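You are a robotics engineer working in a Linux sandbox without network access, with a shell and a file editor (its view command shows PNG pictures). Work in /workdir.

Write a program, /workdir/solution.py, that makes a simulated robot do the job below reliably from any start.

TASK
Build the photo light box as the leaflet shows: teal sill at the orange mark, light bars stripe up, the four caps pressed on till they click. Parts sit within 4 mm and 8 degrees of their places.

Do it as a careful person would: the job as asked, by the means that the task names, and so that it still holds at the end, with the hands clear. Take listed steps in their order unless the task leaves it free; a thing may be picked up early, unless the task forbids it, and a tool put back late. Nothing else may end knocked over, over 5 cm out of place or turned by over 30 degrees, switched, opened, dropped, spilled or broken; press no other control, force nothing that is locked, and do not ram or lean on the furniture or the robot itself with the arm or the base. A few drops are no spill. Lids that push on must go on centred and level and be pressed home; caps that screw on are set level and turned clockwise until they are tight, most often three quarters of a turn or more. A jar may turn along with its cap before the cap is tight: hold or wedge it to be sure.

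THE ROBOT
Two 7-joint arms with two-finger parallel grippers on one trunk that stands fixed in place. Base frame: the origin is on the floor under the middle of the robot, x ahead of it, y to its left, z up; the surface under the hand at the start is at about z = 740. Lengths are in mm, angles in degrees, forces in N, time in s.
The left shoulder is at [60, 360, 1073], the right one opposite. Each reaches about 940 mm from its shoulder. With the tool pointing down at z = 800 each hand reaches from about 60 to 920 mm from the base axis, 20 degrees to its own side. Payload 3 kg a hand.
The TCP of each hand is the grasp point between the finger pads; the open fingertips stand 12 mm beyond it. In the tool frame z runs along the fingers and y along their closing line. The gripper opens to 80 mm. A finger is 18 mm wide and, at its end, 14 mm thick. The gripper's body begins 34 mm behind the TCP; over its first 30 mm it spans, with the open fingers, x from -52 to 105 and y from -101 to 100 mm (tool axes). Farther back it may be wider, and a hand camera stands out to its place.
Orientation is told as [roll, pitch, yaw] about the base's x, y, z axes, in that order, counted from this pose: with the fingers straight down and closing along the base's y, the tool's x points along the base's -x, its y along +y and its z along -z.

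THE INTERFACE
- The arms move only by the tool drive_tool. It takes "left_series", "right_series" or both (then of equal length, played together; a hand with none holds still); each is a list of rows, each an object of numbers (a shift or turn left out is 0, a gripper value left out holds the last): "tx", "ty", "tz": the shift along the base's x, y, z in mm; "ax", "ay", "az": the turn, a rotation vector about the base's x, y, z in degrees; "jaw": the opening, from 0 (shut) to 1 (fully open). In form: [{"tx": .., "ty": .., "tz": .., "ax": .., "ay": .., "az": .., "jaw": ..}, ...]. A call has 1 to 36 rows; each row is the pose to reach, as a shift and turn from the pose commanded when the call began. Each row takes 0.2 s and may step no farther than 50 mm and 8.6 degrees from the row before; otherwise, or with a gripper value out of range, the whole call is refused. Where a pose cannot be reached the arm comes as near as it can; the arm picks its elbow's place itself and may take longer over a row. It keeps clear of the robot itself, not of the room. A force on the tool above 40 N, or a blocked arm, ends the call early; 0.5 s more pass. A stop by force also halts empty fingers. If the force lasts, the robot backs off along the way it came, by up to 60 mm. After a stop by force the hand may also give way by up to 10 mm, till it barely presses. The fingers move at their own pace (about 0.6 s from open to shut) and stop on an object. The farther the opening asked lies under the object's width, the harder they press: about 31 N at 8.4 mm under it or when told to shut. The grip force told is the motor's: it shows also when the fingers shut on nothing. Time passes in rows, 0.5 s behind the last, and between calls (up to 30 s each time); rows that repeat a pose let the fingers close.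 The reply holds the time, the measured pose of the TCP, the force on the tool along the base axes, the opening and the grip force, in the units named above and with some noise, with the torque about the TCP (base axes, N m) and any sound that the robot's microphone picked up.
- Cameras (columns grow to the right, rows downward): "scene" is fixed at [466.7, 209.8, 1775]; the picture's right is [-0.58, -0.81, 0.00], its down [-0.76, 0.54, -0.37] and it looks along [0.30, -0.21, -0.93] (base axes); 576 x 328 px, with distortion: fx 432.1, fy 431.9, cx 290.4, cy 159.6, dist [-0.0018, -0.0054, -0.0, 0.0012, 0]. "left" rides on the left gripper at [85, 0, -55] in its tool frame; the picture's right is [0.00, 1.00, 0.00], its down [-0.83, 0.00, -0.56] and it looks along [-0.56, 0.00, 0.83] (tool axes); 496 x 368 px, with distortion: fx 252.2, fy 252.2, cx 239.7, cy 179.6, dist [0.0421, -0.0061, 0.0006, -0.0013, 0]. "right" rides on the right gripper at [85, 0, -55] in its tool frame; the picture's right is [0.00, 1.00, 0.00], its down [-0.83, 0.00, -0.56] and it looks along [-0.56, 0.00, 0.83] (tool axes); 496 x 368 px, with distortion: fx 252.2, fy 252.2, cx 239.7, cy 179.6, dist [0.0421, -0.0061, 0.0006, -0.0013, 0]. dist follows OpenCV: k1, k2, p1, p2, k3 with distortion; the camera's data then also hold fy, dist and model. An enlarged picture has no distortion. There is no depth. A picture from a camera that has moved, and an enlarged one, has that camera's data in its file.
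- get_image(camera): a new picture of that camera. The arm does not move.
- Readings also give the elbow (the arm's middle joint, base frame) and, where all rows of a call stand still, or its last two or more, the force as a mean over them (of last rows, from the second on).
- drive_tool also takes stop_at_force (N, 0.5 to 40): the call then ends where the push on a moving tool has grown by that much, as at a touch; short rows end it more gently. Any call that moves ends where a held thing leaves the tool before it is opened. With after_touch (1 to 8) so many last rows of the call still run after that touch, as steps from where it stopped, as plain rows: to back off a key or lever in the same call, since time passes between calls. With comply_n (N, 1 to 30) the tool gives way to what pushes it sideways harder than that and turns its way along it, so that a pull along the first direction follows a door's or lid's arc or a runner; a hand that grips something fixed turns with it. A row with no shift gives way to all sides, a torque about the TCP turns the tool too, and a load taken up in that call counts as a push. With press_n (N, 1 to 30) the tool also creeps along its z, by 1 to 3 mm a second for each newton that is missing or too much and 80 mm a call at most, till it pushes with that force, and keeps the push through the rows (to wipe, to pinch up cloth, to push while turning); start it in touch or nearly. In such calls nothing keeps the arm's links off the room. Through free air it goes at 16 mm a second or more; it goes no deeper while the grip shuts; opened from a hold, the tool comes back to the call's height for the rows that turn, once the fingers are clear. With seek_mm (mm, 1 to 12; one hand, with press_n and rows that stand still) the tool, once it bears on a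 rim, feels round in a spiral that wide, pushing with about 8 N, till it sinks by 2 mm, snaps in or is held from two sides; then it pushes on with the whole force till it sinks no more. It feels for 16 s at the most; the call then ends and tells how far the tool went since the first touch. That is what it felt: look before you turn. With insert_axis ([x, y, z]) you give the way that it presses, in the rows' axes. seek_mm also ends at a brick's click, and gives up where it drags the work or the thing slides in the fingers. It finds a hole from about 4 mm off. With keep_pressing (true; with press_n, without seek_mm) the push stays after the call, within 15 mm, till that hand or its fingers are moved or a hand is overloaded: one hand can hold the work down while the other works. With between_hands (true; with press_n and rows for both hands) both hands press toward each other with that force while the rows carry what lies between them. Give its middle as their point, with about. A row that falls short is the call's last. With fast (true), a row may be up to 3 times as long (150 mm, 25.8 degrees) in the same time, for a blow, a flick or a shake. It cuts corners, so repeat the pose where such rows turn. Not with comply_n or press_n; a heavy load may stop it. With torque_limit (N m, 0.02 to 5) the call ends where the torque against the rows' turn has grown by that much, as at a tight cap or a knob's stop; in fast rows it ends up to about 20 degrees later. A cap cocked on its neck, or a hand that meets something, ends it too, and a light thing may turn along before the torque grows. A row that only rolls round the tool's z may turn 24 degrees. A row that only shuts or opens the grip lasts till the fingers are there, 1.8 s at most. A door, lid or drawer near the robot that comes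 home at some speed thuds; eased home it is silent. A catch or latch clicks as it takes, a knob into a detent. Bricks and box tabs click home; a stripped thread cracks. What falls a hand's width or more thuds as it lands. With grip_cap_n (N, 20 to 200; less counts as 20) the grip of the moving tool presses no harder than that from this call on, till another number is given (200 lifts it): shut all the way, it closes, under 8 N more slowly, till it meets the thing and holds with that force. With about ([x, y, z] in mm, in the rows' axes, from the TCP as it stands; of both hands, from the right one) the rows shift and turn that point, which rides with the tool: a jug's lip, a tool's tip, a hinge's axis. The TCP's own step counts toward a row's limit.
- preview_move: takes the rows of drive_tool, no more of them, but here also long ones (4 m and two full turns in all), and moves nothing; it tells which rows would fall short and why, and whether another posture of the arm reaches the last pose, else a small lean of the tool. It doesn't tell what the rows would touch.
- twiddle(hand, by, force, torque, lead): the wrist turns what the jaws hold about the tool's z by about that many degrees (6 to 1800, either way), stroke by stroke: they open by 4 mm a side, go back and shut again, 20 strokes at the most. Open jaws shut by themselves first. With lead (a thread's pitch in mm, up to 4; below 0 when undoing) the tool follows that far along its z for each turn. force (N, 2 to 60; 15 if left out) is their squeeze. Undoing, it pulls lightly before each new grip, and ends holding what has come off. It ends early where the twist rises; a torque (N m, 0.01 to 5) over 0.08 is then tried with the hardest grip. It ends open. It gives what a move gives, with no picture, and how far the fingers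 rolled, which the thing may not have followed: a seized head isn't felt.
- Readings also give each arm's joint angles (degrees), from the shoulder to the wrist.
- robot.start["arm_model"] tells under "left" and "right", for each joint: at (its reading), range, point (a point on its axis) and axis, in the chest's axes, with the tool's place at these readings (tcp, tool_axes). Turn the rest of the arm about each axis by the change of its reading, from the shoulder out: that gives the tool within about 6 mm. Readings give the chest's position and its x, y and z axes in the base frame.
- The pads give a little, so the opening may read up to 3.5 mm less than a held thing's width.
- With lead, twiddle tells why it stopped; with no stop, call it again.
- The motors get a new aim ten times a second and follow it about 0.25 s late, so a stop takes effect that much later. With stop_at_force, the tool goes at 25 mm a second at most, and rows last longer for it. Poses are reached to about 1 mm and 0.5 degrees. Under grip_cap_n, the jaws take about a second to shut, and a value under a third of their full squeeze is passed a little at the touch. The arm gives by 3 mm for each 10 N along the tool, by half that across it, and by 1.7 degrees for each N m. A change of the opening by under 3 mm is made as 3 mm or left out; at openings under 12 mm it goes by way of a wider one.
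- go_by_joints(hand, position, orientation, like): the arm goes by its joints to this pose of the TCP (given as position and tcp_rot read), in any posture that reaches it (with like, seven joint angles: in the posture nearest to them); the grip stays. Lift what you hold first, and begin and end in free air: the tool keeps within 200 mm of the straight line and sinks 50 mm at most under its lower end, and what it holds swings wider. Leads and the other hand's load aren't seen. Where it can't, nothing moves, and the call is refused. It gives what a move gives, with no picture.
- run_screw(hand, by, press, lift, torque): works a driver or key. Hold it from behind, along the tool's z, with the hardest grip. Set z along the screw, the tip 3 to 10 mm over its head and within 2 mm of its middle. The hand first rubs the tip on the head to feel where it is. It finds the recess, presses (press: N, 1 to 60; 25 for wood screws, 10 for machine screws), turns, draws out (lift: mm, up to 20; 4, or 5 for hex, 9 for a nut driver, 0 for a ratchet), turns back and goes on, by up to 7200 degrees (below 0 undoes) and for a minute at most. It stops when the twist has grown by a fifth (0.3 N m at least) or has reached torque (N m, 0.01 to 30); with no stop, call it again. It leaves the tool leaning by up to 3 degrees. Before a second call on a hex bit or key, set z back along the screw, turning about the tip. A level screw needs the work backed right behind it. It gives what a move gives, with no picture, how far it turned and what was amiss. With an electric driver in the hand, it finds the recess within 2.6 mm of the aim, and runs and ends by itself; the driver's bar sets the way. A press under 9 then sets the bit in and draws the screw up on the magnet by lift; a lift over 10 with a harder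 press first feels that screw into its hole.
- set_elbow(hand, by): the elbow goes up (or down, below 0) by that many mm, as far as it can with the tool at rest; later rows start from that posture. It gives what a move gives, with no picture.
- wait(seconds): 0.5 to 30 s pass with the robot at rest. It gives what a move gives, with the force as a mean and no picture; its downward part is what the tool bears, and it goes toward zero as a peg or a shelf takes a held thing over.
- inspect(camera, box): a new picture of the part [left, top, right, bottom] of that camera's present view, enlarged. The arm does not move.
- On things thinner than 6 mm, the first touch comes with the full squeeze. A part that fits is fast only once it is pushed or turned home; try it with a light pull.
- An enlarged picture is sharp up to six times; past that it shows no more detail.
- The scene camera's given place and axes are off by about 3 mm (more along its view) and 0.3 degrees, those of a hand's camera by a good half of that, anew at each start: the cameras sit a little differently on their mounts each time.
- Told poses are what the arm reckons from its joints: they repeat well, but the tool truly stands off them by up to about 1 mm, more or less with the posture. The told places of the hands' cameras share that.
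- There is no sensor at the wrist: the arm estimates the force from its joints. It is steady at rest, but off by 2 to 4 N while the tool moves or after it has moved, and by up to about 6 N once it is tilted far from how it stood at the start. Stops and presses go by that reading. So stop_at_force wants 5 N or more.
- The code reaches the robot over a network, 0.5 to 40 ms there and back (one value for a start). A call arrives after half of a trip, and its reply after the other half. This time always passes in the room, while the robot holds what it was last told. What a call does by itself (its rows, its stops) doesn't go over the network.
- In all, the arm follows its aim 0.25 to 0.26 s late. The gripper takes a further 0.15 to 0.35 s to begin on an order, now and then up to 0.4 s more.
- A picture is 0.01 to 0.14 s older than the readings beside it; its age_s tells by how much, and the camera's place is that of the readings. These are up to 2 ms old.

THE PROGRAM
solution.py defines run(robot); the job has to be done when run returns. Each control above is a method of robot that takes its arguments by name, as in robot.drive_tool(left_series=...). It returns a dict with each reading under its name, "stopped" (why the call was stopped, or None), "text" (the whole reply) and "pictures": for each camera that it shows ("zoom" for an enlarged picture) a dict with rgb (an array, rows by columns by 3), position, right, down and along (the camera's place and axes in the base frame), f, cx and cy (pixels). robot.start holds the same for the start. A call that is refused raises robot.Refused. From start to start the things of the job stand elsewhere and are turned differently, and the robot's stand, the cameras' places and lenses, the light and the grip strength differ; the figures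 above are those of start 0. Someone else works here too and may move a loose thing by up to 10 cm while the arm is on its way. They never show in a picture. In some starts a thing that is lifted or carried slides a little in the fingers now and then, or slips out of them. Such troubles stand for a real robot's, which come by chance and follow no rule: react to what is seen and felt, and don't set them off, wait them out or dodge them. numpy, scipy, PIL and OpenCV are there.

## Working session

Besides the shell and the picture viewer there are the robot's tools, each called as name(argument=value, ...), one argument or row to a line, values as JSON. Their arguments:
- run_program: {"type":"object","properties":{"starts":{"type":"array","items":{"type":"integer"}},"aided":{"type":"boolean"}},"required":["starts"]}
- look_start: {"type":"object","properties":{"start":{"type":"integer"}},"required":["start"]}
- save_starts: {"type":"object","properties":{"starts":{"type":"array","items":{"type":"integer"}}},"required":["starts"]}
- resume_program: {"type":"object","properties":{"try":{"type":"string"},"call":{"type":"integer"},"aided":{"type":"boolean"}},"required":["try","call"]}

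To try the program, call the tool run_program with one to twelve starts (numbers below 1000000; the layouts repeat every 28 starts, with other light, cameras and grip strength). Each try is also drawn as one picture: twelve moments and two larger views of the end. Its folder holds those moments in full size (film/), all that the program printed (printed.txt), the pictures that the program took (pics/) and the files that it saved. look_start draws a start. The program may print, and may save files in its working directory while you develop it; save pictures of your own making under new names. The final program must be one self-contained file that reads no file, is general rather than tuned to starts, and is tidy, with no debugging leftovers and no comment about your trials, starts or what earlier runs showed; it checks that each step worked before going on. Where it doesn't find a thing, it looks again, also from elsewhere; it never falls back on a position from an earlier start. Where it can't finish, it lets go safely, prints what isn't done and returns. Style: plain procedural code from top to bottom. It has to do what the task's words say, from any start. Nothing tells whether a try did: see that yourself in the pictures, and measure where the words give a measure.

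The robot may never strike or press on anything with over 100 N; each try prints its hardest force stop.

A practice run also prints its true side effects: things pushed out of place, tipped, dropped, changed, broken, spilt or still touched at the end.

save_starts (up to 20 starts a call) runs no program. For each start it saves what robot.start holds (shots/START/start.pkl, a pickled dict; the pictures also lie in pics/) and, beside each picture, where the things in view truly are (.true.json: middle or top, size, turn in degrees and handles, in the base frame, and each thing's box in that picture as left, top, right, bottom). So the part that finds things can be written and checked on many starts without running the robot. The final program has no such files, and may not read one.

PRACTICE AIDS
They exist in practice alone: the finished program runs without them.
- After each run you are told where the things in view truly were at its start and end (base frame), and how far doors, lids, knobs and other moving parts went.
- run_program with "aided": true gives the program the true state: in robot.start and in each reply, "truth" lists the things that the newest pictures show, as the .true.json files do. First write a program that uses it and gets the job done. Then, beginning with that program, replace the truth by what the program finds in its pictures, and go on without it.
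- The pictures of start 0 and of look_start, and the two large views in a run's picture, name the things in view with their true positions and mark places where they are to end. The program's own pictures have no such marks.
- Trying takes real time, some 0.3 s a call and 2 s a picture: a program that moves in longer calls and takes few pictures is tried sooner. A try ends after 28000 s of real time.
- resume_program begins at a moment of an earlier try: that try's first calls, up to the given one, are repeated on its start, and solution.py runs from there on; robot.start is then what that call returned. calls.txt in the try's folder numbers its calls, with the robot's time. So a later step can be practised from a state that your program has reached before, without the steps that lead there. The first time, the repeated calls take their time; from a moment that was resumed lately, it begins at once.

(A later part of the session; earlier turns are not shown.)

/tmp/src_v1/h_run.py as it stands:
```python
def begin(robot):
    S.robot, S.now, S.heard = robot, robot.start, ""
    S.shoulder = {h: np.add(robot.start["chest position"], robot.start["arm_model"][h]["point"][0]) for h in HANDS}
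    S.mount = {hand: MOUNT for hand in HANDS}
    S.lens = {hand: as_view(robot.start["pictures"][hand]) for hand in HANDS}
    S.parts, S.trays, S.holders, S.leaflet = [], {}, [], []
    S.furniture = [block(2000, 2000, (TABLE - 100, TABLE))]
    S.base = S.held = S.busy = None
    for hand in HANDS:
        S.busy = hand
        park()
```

```bash
cd /workdir && cat src/f_plan.py
```

```text
# ---------------------------------------------------------------- choosing a hand and a grip

# How far above its place a part first meets something.
ENTRY = dict(base=0, plinth=12, post=SOCKET_DEPTH, backdrop=POST_TOP - DECK, diffuser=POST_TOP - DECK,
             sill=POST_TOP - DECK, rail=27.5, bar=19.5, cap=9.5, roof=15)
DOUBTFUL = 200                          # the cost of a grip that is tried only where nothing else helps
TIPPED = ("plinth", "post", "cap")      # these can be tipped up between the fingers when they have fallen over
ELBOW_ROOM = 280                        # how near to a fallen post a standing one may be in the way of an arm


def open_width(name, skew=0):
    return KINDS[name].width + (16 if name in SLABS else 14 + abs(skew) / 2)


def hover_height(name):
    return ENTRY[name] + (46 if name in SLABS else 25)


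def grip_of(way, skew=0):
    """The tool's pose in the frame of the part that it holds."""
    return way.pads @ pose(turn=(skew, 0, 0)) @ pose(turn=(0, way.lean, 0)) @ DOWN @ pose(-PAD * UP)


def dip_of(lean):
    """How much lower the fingertips' corners come when the tool leans about the pads."""
    return 9.5 * np.sin(np.radians(abs(lean))) - PAD_TIP * (1 - np.cos(np.radians(lean)))


def ways_to_hold(hand, name):
    """The ways to hold a part: where the pads sit, how the tool leans and what that costs in sureness."""
    tall = name in SLABS or name == "post"
    ways = []
    for lean in (0, -10, 10, -20, 20, -30, 30) + (-40, 40, -45, 45, -50, 50) * (name != "roof"):
        dip = dip_of(lean)
        levels = (0, 6 + dip, 9) if name in BEAMS else (-12, -6, 0, 4) if name in PANELS else dict(
            sill=(0, 4), post=(0,)).get(name, (dip,))
        for along, higher, yaw in product((0, -15, 15, -30, 30, -45, 45) if name in SLABS + BEAMS else (0,), levels,
                                          range(0, 180, 15) if name == "roof" else (0,)):
            cost = (lean / (20 if tall else 12)) ** 2 + (along / 30) ** 2 + (higher - levels[0]) / 4
            pads = flat((along, 0, KINDS[name].grip_height + higher), yaw)
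            ways.append(SimpleNamespace(pads=pads, lean=lean, cost=cost))
    tools = np.array([grip_of(way) for way in ways])
    room = gaps(tools[:, None] @ np.array([s[0] for s in PALM]), np.array([s[1] for s in PALM]), KINDS[name].solids)
    for way, T in zip(ways, tools):
        view = foreseen(hand, T)
        way.cost += 3 * (not inside(view, project(view, KINDS[name].tips), 12).any())
    return [way for way, gap in zip(ways, room) if gap > 2]


def strain(hand, tools, heights):
    """What it costs the arm to stand at these heights above these tool poses."""
    cost = np.zeros(len(tools))
    for height in heights:
        span, twist, _, _ = posture(hand, raised(tools, height))
        here = (np.maximum(span - STRETCH_LIMIT + 30, 0) / 20) ** 2 + (np.maximum(np.abs(twist) - 135, 0) / 15) ** 2
        here += 0.002 * np.abs(twist - 45 * SIDE[hand])
        cost = np.maximum(cost, np.where((span < STRETCH_LIMIT) & (np.abs(twist) < TWIST_LIMIT - 4), here, np.inf))
    return cost


def way_out(pads):
    """The direction, as near to upward as may be, in which open fingers leave a part from these pads."""
    return unit(UP - pads[..., 2:3, 1] * pads[..., :3, 1])


def crowding(hand, part, tools, heights, out=UP, width=None):
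    """What it costs to come so near to other things with open fingers; no other part may get between them."""
    width = width or open_width(part.kind)
    gap = np.min([clearance(hand, raised(raised(tools, h, out), 4), width, leave_out=[part]) for h in heights], 0)
    jaws = raised(tools, min(heights), out)[:, None] @ pose(PAD * UP)
    caught = gaps(jaws, np.array([(10, width / 2, 8)]), part_solids([part])) < 0
    return np.where((gap > 3) & ~caught, (np.maximum(12 - gap, 0) / 4) ** 2, np.inf)


def whim(count):
    """Costs drawn by lot, so that a step that has failed is tried in other ways."""
    return np.random.default_rng(S.attempt).uniform(0, 4 * max(S.attempt - 1, 0), count)


def best_turns(hand, part, at, ways, heights, skews=(0,), falls=(0,)):
    """For each way to hold the part at that pose: the least cost, and the turn, skew and fall that give it."""
    turns = KINDS[part.kind].turns
    options = [(spun(360 * k / turns), skew) for k in range(turns) for skew in skews]
    tools = np.array([at @ turn @ grip_of(way, skew) for way in ways for turn, skew in options])
    out = way_out(np.array([at @ turn @ way.pads for way in ways for turn, _ in options]))
    base = np.tile([skew ** 2 / max(1.5 * max(skews), 1) for _, skew in options], len(ways))
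    base += strain(hand, tools, heights) + whim(len(tools)) + (tools[:, 2, 1] / 0.15) ** 2 * (turns == 24)
    costs = np.full((len(tools), len(falls)), np.inf)
    usable = np.isfinite(base) & (tools[:, 2, 2] < -0.5)
    for column, fall in enumerate(falls if usable.any() else ()):
        costs[usable, column] = base[usable] + fall / 3 + 3 * (fall > 0) + crowding(
            hand, part, tools[usable], {max(h, fall) for h in heights}, out[usable], open_width(part.kind, max(skews)))
    costs = costs.reshape(len(ways), -1)
    return costs.min(1), [options[i // len(falls)] + (falls[i % len(falls)],) for i in costs.argmin(1)]


def plan_for(hand, part, place, afresh=False):
    """The best way for that hand to bring the part to a place on the base: from where it is, or from a fresh grip."""
    name = part.kind
    ways = ways_to_hold(hand, name)
    skews = (0, -4, 4, -8, 8, -12, 12, -16, 16) if name in SLABS else (0,)
    falls = (0, 5, 10, 15, 20, 25, 30, 40, 50) if name in SLABS else (0,)
    top = hover_height(name)
    pick_cost, picks = best_turns(hand, part, part.at, ways, (0, 30, 60), skews)
    place_cost, places = best_turns(hand, part, S.base.at @ place, ways, (0, top / 2, top), falls=falls)
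    cost = np.array([way.cost for way in ways]) + (0 if afresh else pick_cost) + place_cost
    best = cost.argmin()
    return SimpleNamespace(action=fetch, cost=cost[best], hand=hand, part=part, way=ways[best], tries=0,
                           pick_turn=picks[best][0], skew=picks[best][1], place=place @ places[best][0],
                           fall=places[best][2])


def fallen(part):
    return tilt_of(part.at) > 50


def fallen_posts():
    return [post for post in loose("post") if fallen(post)]


def distance_to(part, poses):
    return norm((poses - part.at @ KINDS[part.kind].solids[0][0])[..., :2, 3])


def free_spot(hand, part, grips, pitches=(0,), room=14):
    """The best place on a tray for the part, pitched by one of these angles, that allows these grips; and its cost."""
    middle, half, _ = KINDS[part.kind].solids[0]
    half = half + (room - 14, 0, 0)
    lies = [pose(turn=(0, pitch, 0)) for pitch in pitches]
    lies = [raised(lie, np.abs(lie[2, :3]) @ half + S.base.at[2, 3] - TABLE) @ inv(middle) for lie in lies]
    spots = []
    for name, tray in S.trays.items():
        low, high = np.array([TRAYS[name]["x"], TRAYS[name]["y"]]).T
        poses = np.array([flat((x, y, 0), yaw) for x in range(low[0], high[0], 22) for y in range(low[1], high[1], 22)
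                          for yaw in range(0, 360, 45)])
        poses = (poses[:, None] @ lies).reshape(-1, 4, 4)
        centres, extent = (poses @ middle)[:, :2, 3], np.abs(poses[:, :2, :3]) @ half + 10
        poses = tray @ poses[((centres - extent > low) & (centres + extent < high)).all(1)]
        spots += list(poses[gaps((poses @ middle)[:, None], half[None], S.holders + part_solids([part])) > 14])
    spots = np.reshape(spots, (-1, 4, 4))
    for post in () if fallen(part) else fallen_posts():
        spots = spots[distance_to(post, spots) > ELBOW_ROOM]
    cost = norm(spots[:, :3, 3] - part.at[:3, 3]) / 200 + 1 - (spots @ grips[0])[:, :3, 0] @ (part.at @ grips[0])[:3, 0]
    for grip in grips:
        cost += np.where((spots @ grip)[:, 2, 2] < -0.4, strain(hand, spots @ grip, (0, 60)), np.inf)
    spots, cost = spots[np.isfinite(cost)], cost[np.isfinite(cost)]
    if not len(spots):
        return part.origin, np.inf
    cost += sum(crowding(hand, part, spots @ grip, (0,)) for grip in grips)
    return spots[cost.argmin()], cost.min()


def slanted(height, lean, back, cost=0, pitches=(0,), then=()):
    """A way to hold a part from any side; pitches: how it is put down; then: the grips that are to follow."""
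    return SimpleNamespace(pads=pose(height * UP + put(pose(turn=(0, lean, 0)), back * UP)), lean=lean,
                           cost=cost + back / 3, pitches=pitches, then=list(then))


def ways_to_right(part):
    """The ways to tip a fallen part up by a quarter turn, or else to lay it down where that can be done."""
    post = part.kind == "post"
    height = KINDS["post"].grip_height if post else KINDS[part.kind].solids[0][0][2, 3]
    sides = [(s, back) for s in SIGNS for back in (3, 6, 9, 12)]
    if tilt_of(part.at) > 135:
        ways = [slanted(height, s * 135, back, 0, (-s * 108,)) for s, back in sides]
        return ways + [slanted(height, 180, 3, 30, (180,), [grip_of(slanted(height, -135, 9))])]
    tipping = slanted(height, -55 if post else -45, 9)
    return [slanted(height, s * lean, back, lean / 20, (0,) if post else (-s * 18,))
            for s, back in sides for lean in ((45, 55, 65) if post else (45,))] + [
        slanted(along, s * lean, back, 30 + abs(lean - 90) / 5, (-s * 90,), [spun(90 + s * 90) @ grip_of(tipping)])
        for s, back in sides for lean in range(50, 131, 10) for along in (range(10, 126, 15) if post else (height,))]


def plan_to_shift(hand, part, skews=(0,)):
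    """The best way for that hand to put the part down in the open, nearer to upright if it has fallen over."""
    ways = ways_to_right(part) if fallen(part) else [
        SimpleNamespace(**vars(way), pitches=(0,), then=[]) for way in ways_to_hold(hand, part.kind)]
    costs, picks = best_turns(hand, part, part.at, ways, (0, 30, 60), skews)
    costs += [way.cost for way in ways]
    best = SimpleNamespace(cost=np.inf)
    for index in np.argsort(costs):
        if costs[index] + 5 >= best.cost:
            break
        spot, cost = free_spot(hand, part, [grip_of(ways[index])] + ways[index].then, ways[index].pitches)
        if costs[index] + cost < best.cost:
            best = SimpleNamespace(action=fetch, cost=costs[index] + cost, hand=hand, part=part, way=ways[index],
                                   pick_turn=picks[index][0], skew=picks[index][1], place=None, spot=spot)
    return best


def sides_of(name):
    """Frames in the middle of a box-shaped part, turned in all 24 ways, with its half sizes along their axes."""
    middle, half, _ = KINDS[name].solids[0]
    frames = [middle @ pose(turn=turn) for turn in Rotation.create_group("O").as_rotvec(degrees=True)]
    return [(frame, (half @ np.abs(frame[:3, :3])).round(1)) for frame in frames]


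def ways_to_grab(part):
    """The ways to take a plate or a beam by any edge from above, with the fingers askew to it if need be."""
    ways = []
    for (frame, (length, width, height)), skew, lean in product(
            sides_of(part.kind), range(-65, 66, 5), (0, -20, 20, -40, 40)):
        askew, plate, lying = pose(turn=(skew, 0, 0)), width < 2, part.at @ frame
        axes, gain = lying @ askew @ pose(turn=(0, lean, 0)), (lying @ askew - lying)[2, 2]
        if width > 15 or axes[2, 2] < 0.55 or (gain < -0.05 if plate else abs(skew) > 30):
            continue
        upright = frame[2, 2] > 0.5 or (frame[2, 2] < -0.5 and part.kind != "bar")
        cost = (skew / (25 if plate else 12)) ** 2 + (lean / 20) ** 2 + 12 * (not upright)
        for along, depth in product(np.unique(np.linspace(-1, 1, 7) * max(length - 14, 0)),
                                    (3, 6) if height < 2 else (7, 12, 17)):
            edge, bite, slope = frame @ pose((along, 0, height)), depth + dip_of(lean), np.tan(np.radians(skew))
            ways.append(SimpleNamespace(
                edge=edge, skew=skew, lean=lean, depth=depth, upright=upright, rise=2 * height * gain * plate,
                pads=edge @ askew @ pose((0, (0.8 - bite / 2) * slope, PAD_TIP - depth)),
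                opening=2 * width + (bite + 2) * abs(slope) + 11,
                cost=cost + (along / 30) ** 2 + 60 / depth + DOUBTFUL * (depth < 12 and abs(skew) > 50)))
    return ways


def plan_to_grab(hand, part, place):
    """The best way for that hand to take a plate or a beam however it lies."""
    best, ways = SimpleNamespace(cost=np.inf), ways_to_grab(part)
    then = plan_for(hand, part, place, afresh=True) if part.kind in SLABS else SimpleNamespace(cost=0)
    tools = np.array([part.at @ grip_of(way) for way in ways])
    costs = strain(hand, tools, (0, 60)) + [way.cost + then.cost for way in ways] + whim(len(ways))
    costs[clearance(hand, raised(tools, 4), 10, leave_out=[part]) < -4] = np.inf
    for index in np.argsort(costs):
        way = ways[index]
        if costs[index] >= best.cost:
            break
        if gaps(*arm_boxes(hand, tools[[index]], PALM), moved(part.at, KINDS[part.kind].solids))[0] > 3:
            out = way_out(part.at @ way.pads)
            cost = costs[index] + crowding(hand, part, tools[[index]], (0, 25), out, way.opening)[0]
            if cost < best.cost:
                best = SimpleNamespace(action=salvage, cost=cost, hand=hand, part=part, way=way, place=None,
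                                       spot=part.at, then=then)
    return best


def plan_to_take(parts, place):
    """The plan to right a fallen part, else to bring one to the place, else to get one out of where it lies badly."""
    standing = [part for part in parts if not fallen(part)]
    for some, planner in (([part for part in parts if fallen(part) and part.kind in TIPPED], plan_to_shift),
                          (standing, lambda hand, part: plan_for(hand, part, place)),
                          ([part for part in standing if part.kind not in SLABS], plan_to_shift),
                          ([part for part in parts if part.kind == "post"],
                           lambda hand, part: plan_to_shift(hand, part, (-20, 20, -40, 40))),
                          ([part for part in parts if part.kind in SLABS + BEAMS],
                           lambda hand, part: plan_to_grab(hand, part, place))):
        plans = [planner(hand, part) for hand in S.hands for part in some]
        if any(np.isfinite(plan.cost) for plan in plans):
            return min(plans, key=lambda plan: plan.cost)
    return None


def ways_to_touch(part):
    """The ways to rest both fingertips, or one of an open hand, on top of the part; the best first."""
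    solid = KINDS[part.kind].solids[0]
    points, normals = skin(solid, 400)
    points = (0.7 * points + 0.3 * normals * dot(points, normals))[normals @ part.at[2, :3] > 0.8]
    points = put(part.at @ solid[0], points[::len(points) // 16 + 1])
    leans = [(0, 0, 0)] + [put(spun(way), (lean, 0, 0)) for lean in (18, 36, 52) for way in range(0, 360, 45)]
    turns = np.array([pose(turn=lean) @ spun(yaw) @ DOWN for lean in leans for yaw in range(0, 360, 20)])
    ways = []
    for hand, side in product(S.hands if len(points) else (), (0, -1, 1)):
        tips = (0, 47 * side, PAD + PAD_TIP) - np.clip(10 * turns[:, 2, :3], -1, 1) * (9.5, 7.5 if side else 14.5, 0)
        tools = np.repeat(turns[None], len(points), 0)
        tools[..., :3, 3] = points[:, None] - np.einsum("nij,nj->ni", turns[:, :3, :3], tips)
        cost = np.add.outer(2 * norm((points - points.mean(0)) / solid[1].max()), 10 * (1 + turns[:, 2, 2])).ravel()
        tools = tools.reshape(-1, 4, 4)
        cost += strain(hand, tools, (0, 50)) + abs(side) + whim(len(tools))
        for height in (6, 25, 50):
            for some in np.array_split(np.flatnonzero(np.isfinite(cost)), 8):
                cost[some[clearance(hand, raised(tools[some], height), 80 * abs(side)) < 4]] = np.inf
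        ways += [SimpleNamespace(cost=cost[k], hand=hand, tool=tools[k], opening=80 * abs(side))
                 for k in np.argsort(cost)[:100] if np.isfinite(cost[k])]
    return sorted(ways, key=lambda way: way.cost)


def settled(part, at):
    """How a part that is let go at that pose comes to lie on what is under it."""
    middle, half, _ = KINDS[part.kind].solids[0]
    place, solids = (at @ middle)[:3, 3], S.furniture[:-1] + part_solids([part])
    poses = np.array([pose(place, (*tilt, 0)) for tilt in product(range(-21, 22, 3), repeat=2)])
    poses = poses @ pose(-place) @ at @ middle
    for step in 16 * 0.5 ** np.arange(7):
        poses = raised(poses, np.where(gaps(poses[:, None], half[None], solids) > 0, -step, step)[:, None])
    return poses[poses[:, 2, 3].argmin()] @ inv(middle)


def sure(plan):
    return plan is not None and plan.cost < DOUBTFUL


def plan_to_drag(part, place):
    """The plan to draw a part with a fingertip along a free way, to where a hand can take it."""
    start, ways = part.at, ways_to_touch(part)
    middle, half, is_round = KINDS[part.kind].solids[0]
    inward, lengthwise = unit(S.shoulder[nearest_hand(start[:3, 3])] - start[:3, 3]), start[:3, half.argmax()]
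    lengthwise = unit(lengthwise * (1, 1, 0) + (1e-3, 0, 0))
    shifts = [put(spun(way), length * lengthwise) for length in (45, 80, 120) for way in np.arange(0, 360, 22.5)]
    for by in sorted(shifts, key=lambda by: norm(by) / 60 - 2 * unit(by) @ inward):
        path = np.array([pose(t * by) for t in np.linspace(0, 1, 9)])
        room = gaps((path @ raised(start, 3) @ middle)[:, None], half[None] * (1 - 0.2 * is_round * (1 - UP)),
                    S.furniture[:-1] + part_solids([part]))
        along = put(inv(S.bench), (path[-1] @ start @ middle)[:3, 3])[0]
        if room.min() < min(room[0], 2) - 1.5 or not S.front < along < S.back + 60:
            continue
        way = next((way for way in ways if in_reach(way.hand, path @ way.tool).all() and clearance(
            way.hand, raised(path @ way.tool, 2), way.opening, leave_out=[part]).min() > 3), None)
        part.at = settled(part, pose(0.85 * by) @ start) if part.kind in SLABS else pose(0.75 * by) @ start
        helps = way and sure(plan_to_take([part], place))
        part.at = start
        if helps:
            return SimpleNamespace(action=drag, part=part, by=by, **vars(way))
    return None


def choose(parts, place):
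    plan = plan_to_take(parts, place)
    for part in parts:
        plan = plan if sure(plan) else plan_to_drag(part, place) or plan
    return plan


def plan_to_clear(part):
    """The plan to put the standing post that is nearest to a fallen one out of the way, out of the base if need be."""
    for post in sorted(loose("post") + placed("post"), key=lambda post: distance_to(part, post.at)):
        if not fallen(post) and distance_to(part, post.at) < ELBOW_ROOM - 10:
            plan = min((plan_to_shift(hand, post) for hand in S.hands), key=lambda plan: plan.cost)
            if np.isfinite(plan.cost):
                return plan
    return None
```

```bash
cd /workdir && cat src/g_build.py src/h_run.py
```

```text
# ---------------------------------------------------------------- measuring a part from close by

def landmarks(part):
    """A few points on the part that a picture of it should show."""
    if part.kind == "post" and part.place is not None:
        return put(part.at, corners([block(9, 9, (SHOULDER - 15, SHOULDER)), block(4, 4, (POST_LENGTH,) * 2)]))
    return put(part.at, corners(KINDS[part.kind].solids))


def look(hand, part, margin=8):
    return picture(hand, [part], landmarks(part), margin)


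def measure(part, views, spread, search):
    """The part's pose from pictures of it, and the share of its edges that agree."""
    pivot = pose((0 if part.kind in SLABS else KINDS[part.kind].grip_height) * UP)
    return fit(views, KINDS[part.kind].outline, part.at, spread, search, pivot)


def near_tip(part):
    """The tip of the held part that is nearest to the hand's camera."""
    return max(KINDS[part.kind].tips, key=lambda tip: put(part.in_hand, tip)[0])


def upper_corner(part):
    return near_tip(part) + 2 * KINDS[part.kind].solids[0][1][2] * UP


def swung(hand, angle):
    """Where the held part is if it has swung by that angle between the pads."""
    return tool(hand) @ pose(PAD * UP, (0, angle, 0)) @ pose(-PAD * UP) @ S.held.in_hand


def measure_in_hand(hand, swings=(0,)):
    """Finds how the held part sits between the pads: as before, or slid down and swung by about these angles.

    Tells whether that was clearly seen. A plate shows only its edge here, so it is not looked for at other angles.
    """
    part, kind, post = S.held, KINDS[S.held.kind], S.held.kind == "post"
    guesses = [raised(swung(hand, swing), -slide) for slide in ((1, 6, 12) if post else (2, 8)) for swing in swings]
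    views = [picture(hand, [part], np.vstack([corners(moved(T, kind.solids)) for T in guesses]), 9)]
    if part.kind in SLABS:
        views.append(picture(hand, [part], put(guesses[0], [near_tip(part), upper_corner(part)]), 8))
    elif post:
        views.append(picture(hand, [part], np.array(guesses)[:, :3, 3], 22))
    elif part.kind == "roof":
        views.append(picture(hand, [part], corners(moved(guesses[0], kind.solids[1:])), 9))
    views = [dict(view, faint=post) for view in views]
    T, pivot = views[0]["tool"], inv(part.in_hand) @ pose(PAD * UP)
    pivot = pose(pivot[:3, 3], (0, 0, yaw_of(pivot)))
    spin = 1.5 if part.kind == "roof" else 0.3
    snug = (0.9, 0.3, 0.6, 0.4, 0.4, spin) if part.kind in SLABS else (0.3, 0.3, 0.3, 0.4, 0.4, spin)
    wide = (1, 0.4, 6, 0.4, 0.4 if part.kind in SLABS else 5, spin)
    at, support = fit(views, kind.outline, T @ part.in_hand, snug, snug, pivot)
    slid, better = max((fit(views, kind.outline, guess, wide, wide, pivot) for guess in guesses), key=lambda f: f[1])
    if max(support, better) < 0.45 and len(swings) < 4 and part.kind not in SLABS:
        return measure_in_hand(hand, range(-40, 41, 10))
    if max(support, better) > 0.3:
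        part.in_hand = inv(T) @ (slid if better > support + (0.04 if post else 0.1) else at)
    return max(support, better) > 0.5


def follow_slide(hand, slides=(0,)):
    """Finds by which of these amounts the held plate has slid down, and tells whether it still hangs level.

    Its foot is hard to see over the box, so this goes by its upper corner or, where that does not show, its upper edge.
    """
    part, corner = S.held, upper_corner(S.held)
    poses = [raised(tool(hand) @ part.in_hand, -slide) for slide in slides]
    view = picture(hand, [part], np.array([put(T, corner) for T in poses]), 7)
    end = fixed([line(corner - (0, 1.2, 0), corner + (0, 1.2, 0), 20)])
    seen = np.minimum([fit([view], end, T, (0.4, 0.3, 0.4, 0, 0, 0))[1] for T in poses], 0.6)
    if seen.max() > 0.45:
        part.in_hand = inv(tool(hand)) @ poses[seen.argmax()]
        return True
    top = fixed([rectangle(69.45, 1.5, corner[2], (100, 20), 0.4)])
    view = picture(hand, [part], put(poses[0], [corner * (0.72, 1, 1)]), 11)
    at, support = fit([view], top, poses[0], (0.2, 0.3, 0.2, 0, 10, 0), (0, 0.5, 0, 0, 20, 0),
                      pose(put(inv(part.in_hand), PAD * UP)))
    return support > 0.4 and abs(turn_of(inv(poses[0]) @ at)[1]) < 6


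def squared_up(in_hand, name):
    """How a part that stands so between the open pads will sit once they have shut on it."""
    pads, across = pose(PAD * UP), in_hand[1, :3]
    is_round = KINDS[name].turns == 24 or name == "roof"
    flat_side = unit(across * ((1, 1, 0) if is_round else np.abs(across) == np.abs(across).max()))
    turn = np.degrees(np.cross(in_hand[:3, :3] @ flat_side, (0, 1, 0)))
    in_hand = pads @ pose(turn=turn) @ inv(pads) @ in_hand
    return pose((0, -(in_hand @ KINDS[name].solids[0][0])[1, 3], 0)) @ in_hand


# ---------------------------------------------------------------- taking a part and letting go of it

def close_in(hand, goal, out=UP, bite=20):
    """Brings the open fingers round what they are to take; tells whether they got there."""
    go_to(hand, raised(goal, bite + 25, out), 20)
    follow(hand, [raised(goal, bite, out)], 20)
    align(hand, raised(goal, bite, out), [PAD * UP], 0.6)
    stopped = shift(hand, goal[:3, 3] - tool(hand)[:3, 3], 4, stop_at_force=10)
    return not stopped or norm((goal - tool(hand))[:3, 3]) < 2.5


def reach_for(hand, part, reach, out, width):
    """Looks at the part from close by, twice, and brings the fingers round it."""
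    if S.busy == hand and twisted(hand):
        park(hand)
    set_opening(hand, width)
    stand = raised(part.at @ reach, 60, out)
    travel(hand, viewpoint(hand, stand, landmarks(part), [part], part.at if part.kind in SLABS else None))
    first = look(hand, part, 10)
    at, support = measure(part, [first], part.spread, part.spread)
    if support < 0.45:
        raise missing(part)
    part.at = at
    if not close_in(hand, at @ reach, out, 32 if part.kind in PANELS else 20):
        raise missing(part)
    second, spread = look(hand, part), np.r_[1.5, 1.5, 1.5, part.spread[3:] / 6]
    if measure(part, [second], spread, spread)[1] < 0.3:
        raise missing(part)
    part.at = part.origin = measure(part, [first, second], spread, spread)[0]


def take(hand, part):
    """Shuts the fingers on the part between them and lifts it a little. Two plates at once are put back."""
    set_opening(hand, 0)
    part.in_hand = squared_up(inv(tool(hand)) @ part.at, part.kind)
    S.held, part.place, width = part, None, thickness(part, part.in_hand)
    if holding(hand) and opening(hand) <= width + 6 and not shift(hand, 30 * UP, 4, stop_at_force=25):
        if width > 4 or opening(hand) < width + 1.3:
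            return
        lower(hand, 32, 6)
    let_go(hand)
    raise missing(part)


def fetch(plan):
    hand, part = plan.hand, plan.part
    part.at = part.at @ plan.pick_turn
    out = way_out(part.at @ plan.way.pads)
    reach_for(hand, part, grip_of(plan.way, plan.skew), out, open_width(part.kind, plan.skew))
    take(hand, part)
    if not measure_in_hand(hand) and part.kind in SLABS:
        grip_afresh(plan)
    if part.kind in PANELS and tilt_of(part.at) < 10:
        lean_inward(hand)


def lean_inward(hand):
    """Leans the held panel's top toward the robot, so that it cannot topple off the far side of its tray."""
    at = tool(hand) @ S.held.in_hand
    lean = pose(turn=(8 * np.sign(at[:3, 1] @ at[:3, 3]), 0, 0))
    follow(hand, [at @ lean @ inv(S.held.in_hand)], 8)


def let_go(hand):
    part, S.held = S.held, None
    part.at = tool(hand) @ part.in_hand
    set_opening(hand, max(open_width(part.kind), opening(hand) + 8))


def lower(hand, depth, force):
    """Goes straight down by that much, slowly at both ends; tells whether something stopped it."""
    start = tool(hand)
    slow = np.arange(1, min(depth, 9), 1.0)
    end = np.arange(depth, max(depth - 7, slow.max(initial=0)), -1.0)[::-1]
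    depths = np.r_[slow, np.arange(slow.max(initial=0) + 4, end.min(initial=depth), 4.0), end]
    return drive(hand, [raised(start, -d) for d in depths], stop_at_force=force)


def set_down(hand, at):
    """Sets the held part down at that pose, away from the box, and lets go of it."""
    part = S.held
    travel(hand, raised(at, 35) @ inv(part.in_hand))
    lower(hand, 38, 6)
    let_go(hand)
    part.origin, part.lost = at, True
    shift(hand, 70 * UP, 10)


def drag(plan):
    """Draws a part along under a fingertip."""
    hand, part = plan.hand, plan.part
    set_opening(hand, plan.opening)
    travel(hand, raised(plan.tool, 50))
    follow(hand, [raised(plan.tool, 12)], 15)
    part.lost = True
    if lower(hand, 22, 6):
        low = raised(tool(hand), -5)
        drive(hand, [low] * 2 + between(low, pose(plan.by) @ low, 6))
        part.at = part.origin = pose(plan.by) @ part.at
    shift(hand, 60 * UP, 10)


def grip_afresh(plan):
    """Stands the held plate on a tray, lets it settle between the fingers and takes it as planned."""
    hand, part, reach = plan.hand, plan.part, grip_of(plan.way)
    spot, cost = free_spot(hand, part, [reach, inv(part.in_hand)], room=30)
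    if not np.isfinite(cost):
        return
    travel(hand, raised(spot, 45) @ inv(part.in_hand))
    lower(hand, 50, 6)
    part.at, S.held = spot, None
    for _ in range(3):
        spot = part.at
        set_opening(hand, 11)
        follow(hand, [spot @ reach], 8)
        align(hand, spot @ reach, [PAD * UP], 1)
        set_opening(hand, 0)
        at, support = measure(part, [look(hand, part, 25)], (12, 1, 1, 0.5, 0.2, 0.5), (25, 1.5, 1, 0, 0, 0))
        part.at = spot @ pose(((inv(spot) @ at)[0, 3] * (support > 0.45), 0, 0))
        if norm((part.at - spot)[:3, 3]) < 3:
            break
    take(hand, part)
    measure_in_hand(hand)


# ---------------------------------------------------------------- getting a fallen plate or beam back

def meeting(giver, held, taken):
    """Where to hold a part for the other hand, so that both tools lean alike toward each other; and what it costs."""
    at, a, b = np.eye(4), held[:3, 2], taken[:3, 2]
    at[:3, :3] = Rotation.align_vectors([unit(np.array([0.3, 0, -1])), (0, -SIDE[giver], 0)],
                                        [unit(a + b), unit(a - b)])[0].as_matrix()
    middle = np.r_[np.clip(S.base.at[0, 3], 450, 660), np.clip(S.held.origin[1, 3], -120, 120), TABLE + 310]
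    at[:3, 3] = middle - put(at, (held + taken)[:3, 3] / 2)
    hand = PALM + finger_solids(50)
    gap = gaps(*arm_boxes(giver, (at @ held)[None], hand), moved(at @ taken, hand))[0]
    cost = strain(giver, (at @ held)[None], (0,))[0] + strain(other_hand(giver), (at @ taken)[None], (0,))[0]
    return at, cost - a @ b + (30 - gap) / 5 if gap > 8 else np.inf


def withdraw(hand):
    set_opening(hand, 45)
    shift(hand, -70 * tool(hand)[:3, 2], 12)
    park(hand)


def hand_over(grips):
    """Passes the held part to the other hand, which takes it with the best of these grips."""
    giver, taker, part, held = S.busy, other_hand(S.busy), S.held, inv(S.held.in_hand)
    grip = min(grips, key=lambda grip: meeting(giver, held, grip)[1])
    at, cost = meeting(giver, held, grip)
    if not np.isfinite(cost):
        raise Trouble(f"the hands cannot turn the {part.kind} over")
    travel(giver, at @ held)
    part.at, width = tool(giver) @ part.in_hand, thickness(part, inv(grip)) + 24
    set_opening(taker, width)
    go_to(taker, max((part.at @ grip @ pose((0, 45 * s, -80)) for s in SIGNS), key=lambda T: T[2, 3] - T[0, 3]))
    rest()
    views, spread = [look(taker, part, 40)], (8, 1, 8, 1 if part.kind in SLABS else 8, 6, 1)
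    fits = [fit(views, KINDS[part.kind].outline, swung(giver, swing), spread, spread, held @ pose(PAD * UP))
            for swing in range(-40, 41, 10)]
    at, support = max(fits, key=lambda f: f[1] - norm(turn_of(inv(part.at) @ f[0])) / 200)
    if support > 0.45:
        part.at, part.in_hand = at, inv(tool(giver)) @ at
    if norm(turn_of(part.in_hand @ held)) > 12:
        raise Trouble(f"the {part.kind} has swung in the fingers")
    follow(taker, [part.at @ grip @ pose(-45 * UP)], 20)
    if not drive(taker, between(tool(taker), part.at @ grip, 5, True), stop_at_force=14):
        set_opening(taker, 0)
    if opening(taker) > width - 12 or not holding(taker, inv(grip)):
        raise Trouble(f"the {taker} hand did not get hold of the {part.kind}")
    part.in_hand, S.busy = squared_up(inv(tool(taker)) @ part.at, part.kind), taker
    withdraw(giver)


def same_poses(name):
    """The turns of a plate or a beam that leave it as it was."""
    middle = KINDS[name].solids[0][0]
    turns = [(0, 0, 0), (0, 0, 180)] + [(180, 0, 0), (0, 180, 0)] * (name != "bar")
    return [middle @ pose(turn=turn) @ inv(middle) for turn in turns]


def turn_upright(hand):
    """Has the other hand hold the part by an end or a corner and roll it, and takes it back by its upper side."""
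    part, half = S.held, KINDS[S.held.kind].solids[0][1]
    ends = [grip_of(SimpleNamespace(pads=frame @ pose((s * (length - 16), 0, height - 10 - 6 * abs(s))), lean=45 * s))
            for frame, (length, width, height) in sides_of(part.kind) if width == half.min() and height == half.max()
            for s in (SIGNS if length > 20 else (0,))]
    uppers = [turn @ pose(KINDS[part.kind].grip_height * UP) @ DOWN @ pose(-PAD * UP) for turn in same_poses(part.kind)]
    if S.busy == hand:
        hand_over([min(ends, key=lambda end: meeting(hand, inv(part.in_hand), end)[1] + min(
            meeting(other_hand(hand), end, grip)[1] for grip in uppers))])
    hand_over(uppers)


def salvage(plan):
    """Takes a plate or a beam as it lies."""
    hand, part, way = plan.hand, plan.part, plan.way
    reach_for(hand, part, grip_of(way), way_out(part.at @ way.pads), way.opening)
    if way.rise > 2:
        set_opening(hand, 0)
        shift(hand, way.rise * UP, 2, stop_at_force=25)
        pads = way.edge @ pose((PAD_TIP - way.depth - 2) * UP)
        part.at = tool(hand) @ inv(grip_of(SimpleNamespace(pads=pads, lean=way.lean)))
    take(hand, part)


def stand_up(plan):
    """Gets a salvaged part upright between the fingers; a plate is then taken afresh, a beam is to be put down."""
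    hand, part = plan.hand, plan.part
    if not plan.way.upright:
        turn_upright(hand)
    plan.way.upright = True
    part.in_hand = max((part.in_hand @ turn for turn in same_poses(part.kind)), key=lambda T: np.trace(T @ DOWN))
    part.at = tool(hand) @ part.in_hand
    if part.kind in SLABS:
        grip_afresh(plan.then)
        S.plan = plan.then
    else:
        plan.spot = free_spot(hand, part, [inv(part.in_hand)])[0]


# ---------------------------------------------------------------- the base

def working_spot():
    """Where between the trays the hands reach the base well."""
    room = part_solids([S.base]) + [solid for name, tray in S.trays.items()
                                    for solid in moved(tray, [block(TRAYS[name]["x"], TRAYS[name]["y"], (-8, 20))])]
    shifts = put(S.bench, [(x, y, 0) for x in range(-200, 151, 5) for y in range(-100, 101, 5)]) - S.bench[:3, 3]
    cost = 0.02 * norm(shifts) ** 2
    for name, weight in (("rail", 2), ("bar", 1)):
        away = S.base.at[:3, 3] + shifts - S.shoulder[nearest_hand(tray_middle(name))]
        cost += weight * np.maximum(norm(away[:, :2]) - 690, 0) ** 2
    for by in shifts[np.argsort(cost)]:
        at, way = pose(by) @ S.base.at, np.array([[pose(t * by + 16 * UP) @ S.base.at] for t in (0.3, 0.6, 1)])
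        along = put(inv(S.bench) @ at, corners([block(95, 95, 0)]))[:, 0]
        if not by.any() or (gaps(way, np.array([[95.0, 95, 16]]), room).min() > 12
                            and along.min() > S.front - 20 and along.max() < S.back + 15):
            return at
    return S.base.at


def measure_base(hand, turn=3):
    """Measures the base anew; gives its pose as this hand sees it from where it stands."""
    at, support = measure(S.base, [look(hand, S.base)], (2, 2, 1.5, 0.3, 0.3, 0.5), (6, 6, 2, 0, 0, turn))
    if support < 0.4:
        raise missing(S.base)
    S.base.at = flat(at[:3, 3], yaw_of(at))
    return at


def draw_base_near():
    """Slides the bare base by its peg to where both hands can work on it."""
    way = (working_spot() - S.base.at)[:3, 3]
    if norm(way) < 15:
        return
    hand = nearest_hand(S.base.at[:3, 3])
    ways = ways_to_hold(hand, "base")
    facing = spun(heading(hand, S.base.at[:3, 3]) - yaw_of(S.base.at))
    tools = np.array([facing @ grip_of(way) for way in ways])
    cost = strain(hand, S.base.at @ tools, (0, 60)) + crowding(hand, S.base, S.base.at @ tools, (0,))
    if not np.isfinite(cost.min()):
        return
    reach = tools[(cost + [way.cost for way in ways]).argmin()]
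    set_opening(hand, 26)
    travel(hand, raised(S.base.at @ reach, 90))
    measure_base(hand)
    if not close_in(hand, S.base.at @ reach):
        raise missing(S.base)
    set_opening(hand, 0)
    if opening(hand) < 5:
        raise missing(S.base)
    shift(hand, 3 * UP, 2)
    start = tool(hand)[:3, 3]
    for _ in range(4):
        if not shift(hand, start + way - tool(hand)[:3, 3], 2.5, stop_at_force=16):
            break
    S.base.at = pose((tool(hand)[:3, 3] - start) * (1, 1, 0)) @ S.base.at
    set_opening(hand, 26)
    shift(hand, 120 * UP, 25)
    rest()
    measure_base(hand, turn=10)


# ---------------------------------------------------------------- putting a part in its place

NUDGES = [(0, 0, 0), (0, 0, 0), (0.8, 0.6, 0), (-0.8, -0.6, 0), (0.8, -0.6, 0), (-0.8, 0.6, 0)]


def measure_placed(hand, parts, near):
    """Measures parts of the box anew, from two sides."""
    points, views = np.vstack([landmarks(part) for part in parts]), []
    for shun in (False, True):
        travel(hand, viewpoint(hand, near, points, parts, shun=tool(hand) if shun else None))
        rest()
        views.append([look(hand, part) for part in parts])
    for part, both in zip(parts, zip(*views)):
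        at, support = measure(part, both, (2, 2, 1.5, 0.5, 0.5, 1), (4, 4, 2, 0, 0, 1.5 * (part.kind in BEAMS)))
        if support < 0.3:
            raise missing(S.base)
        part.at = at


def measure_opening(hand):
    """Looks at the rails and bars between which the roof is to go."""
    over = drawn_in(hand, flat(S.base.at[:3, 3], heading(hand, S.base.at[:3, 3])) @ pose((-30, 0, 290)) @ DOWN)
    travel(hand, over)
    set_opening(hand, 80)
    measure_placed(hand, placed(*BEAMS), over)


def find_place(hand, name, place, hover):
    """Looks at what the part is to meet and gives its place in the room."""
    if name == "roof":
        beams = placed(*BEAMS)
        errors = [inv(S.base.at @ beam.place) @ beam.at for beam in beams]
        off = sum(error[1, 3] * beam.at[:3, 1] for error, beam in zip(errors, beams)) / 2
        return pose(off * (1, 1, 0)) @ S.base.at @ spun(np.mean([yaw_of(e) for e in errors])) @ place
    if name in ("plinth", "post"):
        rim = put(S.base.at @ pose(place[:3, 3] * (1, 1, 0)), SOCKET_EDGES[:, :3] - (PITCH, PITCH, 0))
        rim = rim if name == "post" else put(S.base.at, all_round(SOCKET_EDGES)[::4, :3])
        travel(hand, viewpoint(hand, hover, rim, [S.base]))
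        rest()
        base = measure_base(hand)
        if name == "plinth":
            return S.base.at @ place
        guess = base @ pose((place[0, 3] - PITCH, place[1, 3] - PITCH, 0))
        at, support = fit([picture(hand, [S.base], rim, 12)], fixed([SOCKET_EDGES]), guess, (1.5, 1.5, 0, 0, 0, 0),
                          (2, 2, 0, 0, 0, 0))
        mouth = put(at if support > 0.6 else guess, (PITCH, PITCH, DECK))
        return flat(mouth - SOCKET_DEPTH * UP, yaw_of(base @ place))
    posts = [min(placed("post"), key=lambda post: norm(post.place[:2, 3] - tip[:2]))
             for tip in put(place, KINDS[name].tips)]
    measure_placed(hand, posts, hover)
    seen = np.array([put(post.at, SHOULDER * UP) for post in posts])
    meant = np.array([put(S.base.at @ post.place, SHOULDER * UP) for post in posts])
    a, b = meant - meant.mean(0), seen - seen.mean(0)
    turn = np.degrees(np.arctan2(np.cross(a, b)[:, 2].sum(), dot(a[:, :2], b[:, :2]).sum()))
    return flat(seen.mean(0), turn) @ pose(-meant.mean(0)) @ S.base.at @ place


def heights_over(hand, target):
    """How high the held part's tips still are over their places."""
    return put(inv(target) @ tool(hand) @ S.held.in_hand, KINDS[S.held.kind].tips)[:, 2]


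def press_cap(hand, target):
    """Pushes on till the cap is heard to snap, or bears a firm push at its full depth."""
    before = S.now[hand + "_force"][2]
    for _ in range(14):
        if any("snap" in sound or "click" in sound for sound in S.heard):
            return True
        if S.now[hand + "_force"][2] - min(before, 0) > 28 or drive(hand, [raised(tool(hand), -1.5)] * 2):
            break
    return heights_over(hand, target).mean() < 0.3


def insert(plan, target):
    """Lowers the held part from over its place into it; tells whether it went all the way."""
    hand, part, name = plan.hand, plan.part, plan.part.kind
    if name in SLABS and not follow_slide(hand, np.arange(0, 18, 1.5)) and plan.tries < 3:
        return False
    tips = put(part.in_hand, KINDS[name].tips)
    if name in SLABS:
        align(hand, raised(target, ENTRY[name] + 32) @ inv(part.in_hand), tips, 0.5)
        if lower(hand, 28, 7):
            return False
    align(hand, raised(target, ENTRY[name] + 4) @ inv(part.in_hand), tips, 0.3)
    if name in SLABS:
        lower(hand, 19, 8)
        if plan.tries < 4 and not follow_slide(hand):
            return False
    S.heard = []
    for force in (8, 13):
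        lower(hand, heights_over(hand, target).mean() + (0 if plan.fall else 3) - plan.fall, force)
        if not plan.fall + 2.5 < heights_over(hand, target).mean() < ENTRY[name] - (1 if name == "cap" else 3):
            break
    if name == "cap":
        if heights_over(hand, target).mean() > 4.5:
            act("drive_tool", **{hand + "_series": [{}] * 2}, press_n=12, seek_mm=3, insert_axis=[0, 0, -1])
        return heights_over(hand, target).mean() < 4.5 and press_cap(hand, target)
    may_fall = 15 if name in SLABS else dict(post=18, roof=2.5).get(name, 4)
    return heights_over(hand, target).mean() < plan.fall + may_fall


def in_place(hand, part):
    """Whether a part that was let go is seen where it belongs, from here or from farther off."""
    for again in (False, True):
        if again:
            travel(hand, viewpoint(hand, raised(tool(hand), 30), landmarks(part), [part],
                                   part.at if part.kind in SLABS else None))
        rest()
        at, support = measure(part, [look(hand, part)], (2, 2, 2, 1, 1, 1), (2, 2, 4, 1, 1, 1))
        off = norm(put(at, KINDS[part.kind].tips) - put(part.at, KINDS[part.kind].tips)).max()
        if support > (0.42 if part.kind in SLABS else 0.55) and off < 4 + 3 * again:
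            return True
    return False


def seat(plan):
    hand, part, name = plan.hand, plan.part, plan.part.kind
    nudge, before = NUDGES[plan.tries % len(NUDGES)], part.in_hand
    plan.tries += 1
    target = find_place(hand, name, plan.place, raised(S.base.at @ plan.place, hover_height(name)) @ inv(before))
    aim = target @ pose(nudge)
    aside = (-0.3, 0.3)[plan.tries % 2] * (S.base.at - aim)[:3, 3] * (1, 1, 0) * (name == "post")
    travel(hand, drawn_in(hand, pose(aside) @ raised(aim, hover_height(name)) @ inv(before)))
    if name not in SLABS:
        measure_in_hand(hand, (0, -8, 8) if plan.tries > 1 else (0,))
    if norm(turn_of(inv(before) @ part.in_hand)) > 12:
        raise Trouble(f"the {name} has swung in the fingers")
    if not insert(plan, aim):
        shift(hand, (hover_height(name) - heights_over(hand, target).mean()) * UP, 8)
        if name in SLABS:
            grip_afresh(plan)
        raise Trouble(f"the {name} did not go in")
    let_go(hand)
    part.at, part.place = target, plan.place
    shift(hand, 70 * UP, 15)
    if not in_place(hand, part):
        part.place = None
        raise missing(part)


# ---------------------------------------------------------------- the job

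def begin(robot):
    S.robot, S.now, S.heard, S.attempt = robot, robot.start, [], 0
    S.shoulder = {h: np.add(robot.start["chest position"], robot.start["arm_model"][h]["point"][0]) for h in HANDS}
    S.hands, S.mount = HANDS, {hand: MOUNT for hand in HANDS}
    S.lens = {hand: as_view(robot.start["pictures"][hand]) for hand in HANDS}
    S.parts, S.trays, S.holders, S.leaflet = [], {}, [], []
    S.furniture = [block(2000, 2000, (TABLE - 100, TABLE))]
    S.base = S.held = S.busy = S.plan = None


def park_both():
    for hand in sorted(HANDS, key=lambda hand: hand != S.busy):
        S.busy = hand
        park(hand)


def back_off():
    """After a mishap: notes a part that is gone from the fingers, and lifts the hand clear."""
    hand = S.busy
    if hand is None:
        return
    act("wait", seconds=1.5)
    if S.held and not holding(hand):
        S.held.lost = True
        let_go(hand)
    elif not S.held and opening(hand) < 15:
        set_opening(hand, 26)
    if norm((tool(other_hand(hand)) - parking(other_hand(hand)))[:3, 3]) > 30:
        withdraw(other_hand(hand))
    if tool(hand)[2, 3] < TABLE + 280:
        shift(hand, (40 if S.held else 90) * UP, 8, stop_at_force=25)


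def persist(step, *arguments):
    """Does a step; after a mishap it backs off, looks for the base if that has moved, and tries again."""
    for S.attempt in range(12):
        try:
            if S.attempt:
                back_off()
            if S.base and S.base.lost:
                find_base_again()
            return step(*arguments)
        except Stuck:
            raise
        except Trouble as trouble:
            print(f"Trying again: {trouble}.")
            last = trouble
    raise last


def open_places(name):
    """The places for a kind of part that are still empty, the farthest first."""
    places = [place for place in STEPS[name] if all(norm((part.place - place)[:3, 3]) > 1 for part in placed(name))]
    return sorted(places, key=lambda place: -norm((S.base.at @ place)[:2, 3]))


def next_move(name):
    """Plans for the parts of a kind as they were last seen or, if no hand gets at them so, after another look.

    A fallen post comes before the others, while there is still room about it.
    """
    for part in loose(name):
        if part.lost:
            find_again(part)
    if not placed(*KINDS):
        draw_base_near()
    down, place = fallen_posts() if name == "post" else [], open_places(name)[0]
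    plan = choose(down or loose(name), place)
    if not plan:
        for part in down or loose(name):
            find_again(part)
        plan = choose(down or loose(name), place) or (down and plan_to_clear(down[0]))
    if not plan:
        raise Stuck(f"no hand can get at the {name}")
    return plan


def install(name):
    """Fills one place with a part of that kind."""
    for _ in range(8):
        if not S.held:
            S.plan = next_move(name)
            if name == "roof":
                measure_opening(S.plan.hand)
            S.plan.action(S.plan)
        if S.held and S.plan.action is salvage:
            stand_up(S.plan)
        if S.held and S.plan.place is None:
            set_down(S.busy, S.plan.spot)
        elif S.held and (S.plan.tries < 4 or name in SLABS):
            return seat(S.plan)
        elif S.held:
            set_down(S.busy, free_spot(S.busy, S.held, [inv(S.held.in_hand)])[0])
    raise Trouble(f"the {name} does not come to lie so that it can be put in")


def build():
    """Goes through the leaflet's steps. A part that others hem in waits till they are in, as long as it still fits."""
    for step in STEPS:
        for name in [late for late in LATEST if LATEST[late] == step] + [step]:
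            try:
                while open_places(name):
                    persist(install, name)
            except Stuck:
                if name != step or name not in LATEST:
                    raise
                print(f"The {name} is hemmed in, so it is put in later than the leaflet shows.")


def retire():
    """Puts back what is still in the hand and takes the hands out of the way."""
    if S.held:
        set_down(S.busy, S.held.origin)
    park_both()


def run(robot):
    begin(robot)
    try:
        persist(park_both)
        persist(survey)
        for hand in S.hands:
            persist(calibrate, hand)
        for name in TRAYS:
            persist(take_stock, name)
        build()
        print("The light box is built.")
    except Trouble as trouble:
        left = [name for name in STEPS if len(placed(name)) < len(STEPS[name])]
        print(f"Stopped, as {trouble}. Not yet in place: {', '.join(left)}.")
    try:
        persist(retire)
    except Trouble as trouble:
        print(f"The hands could not be taken out of the way: {trouble}.")
```

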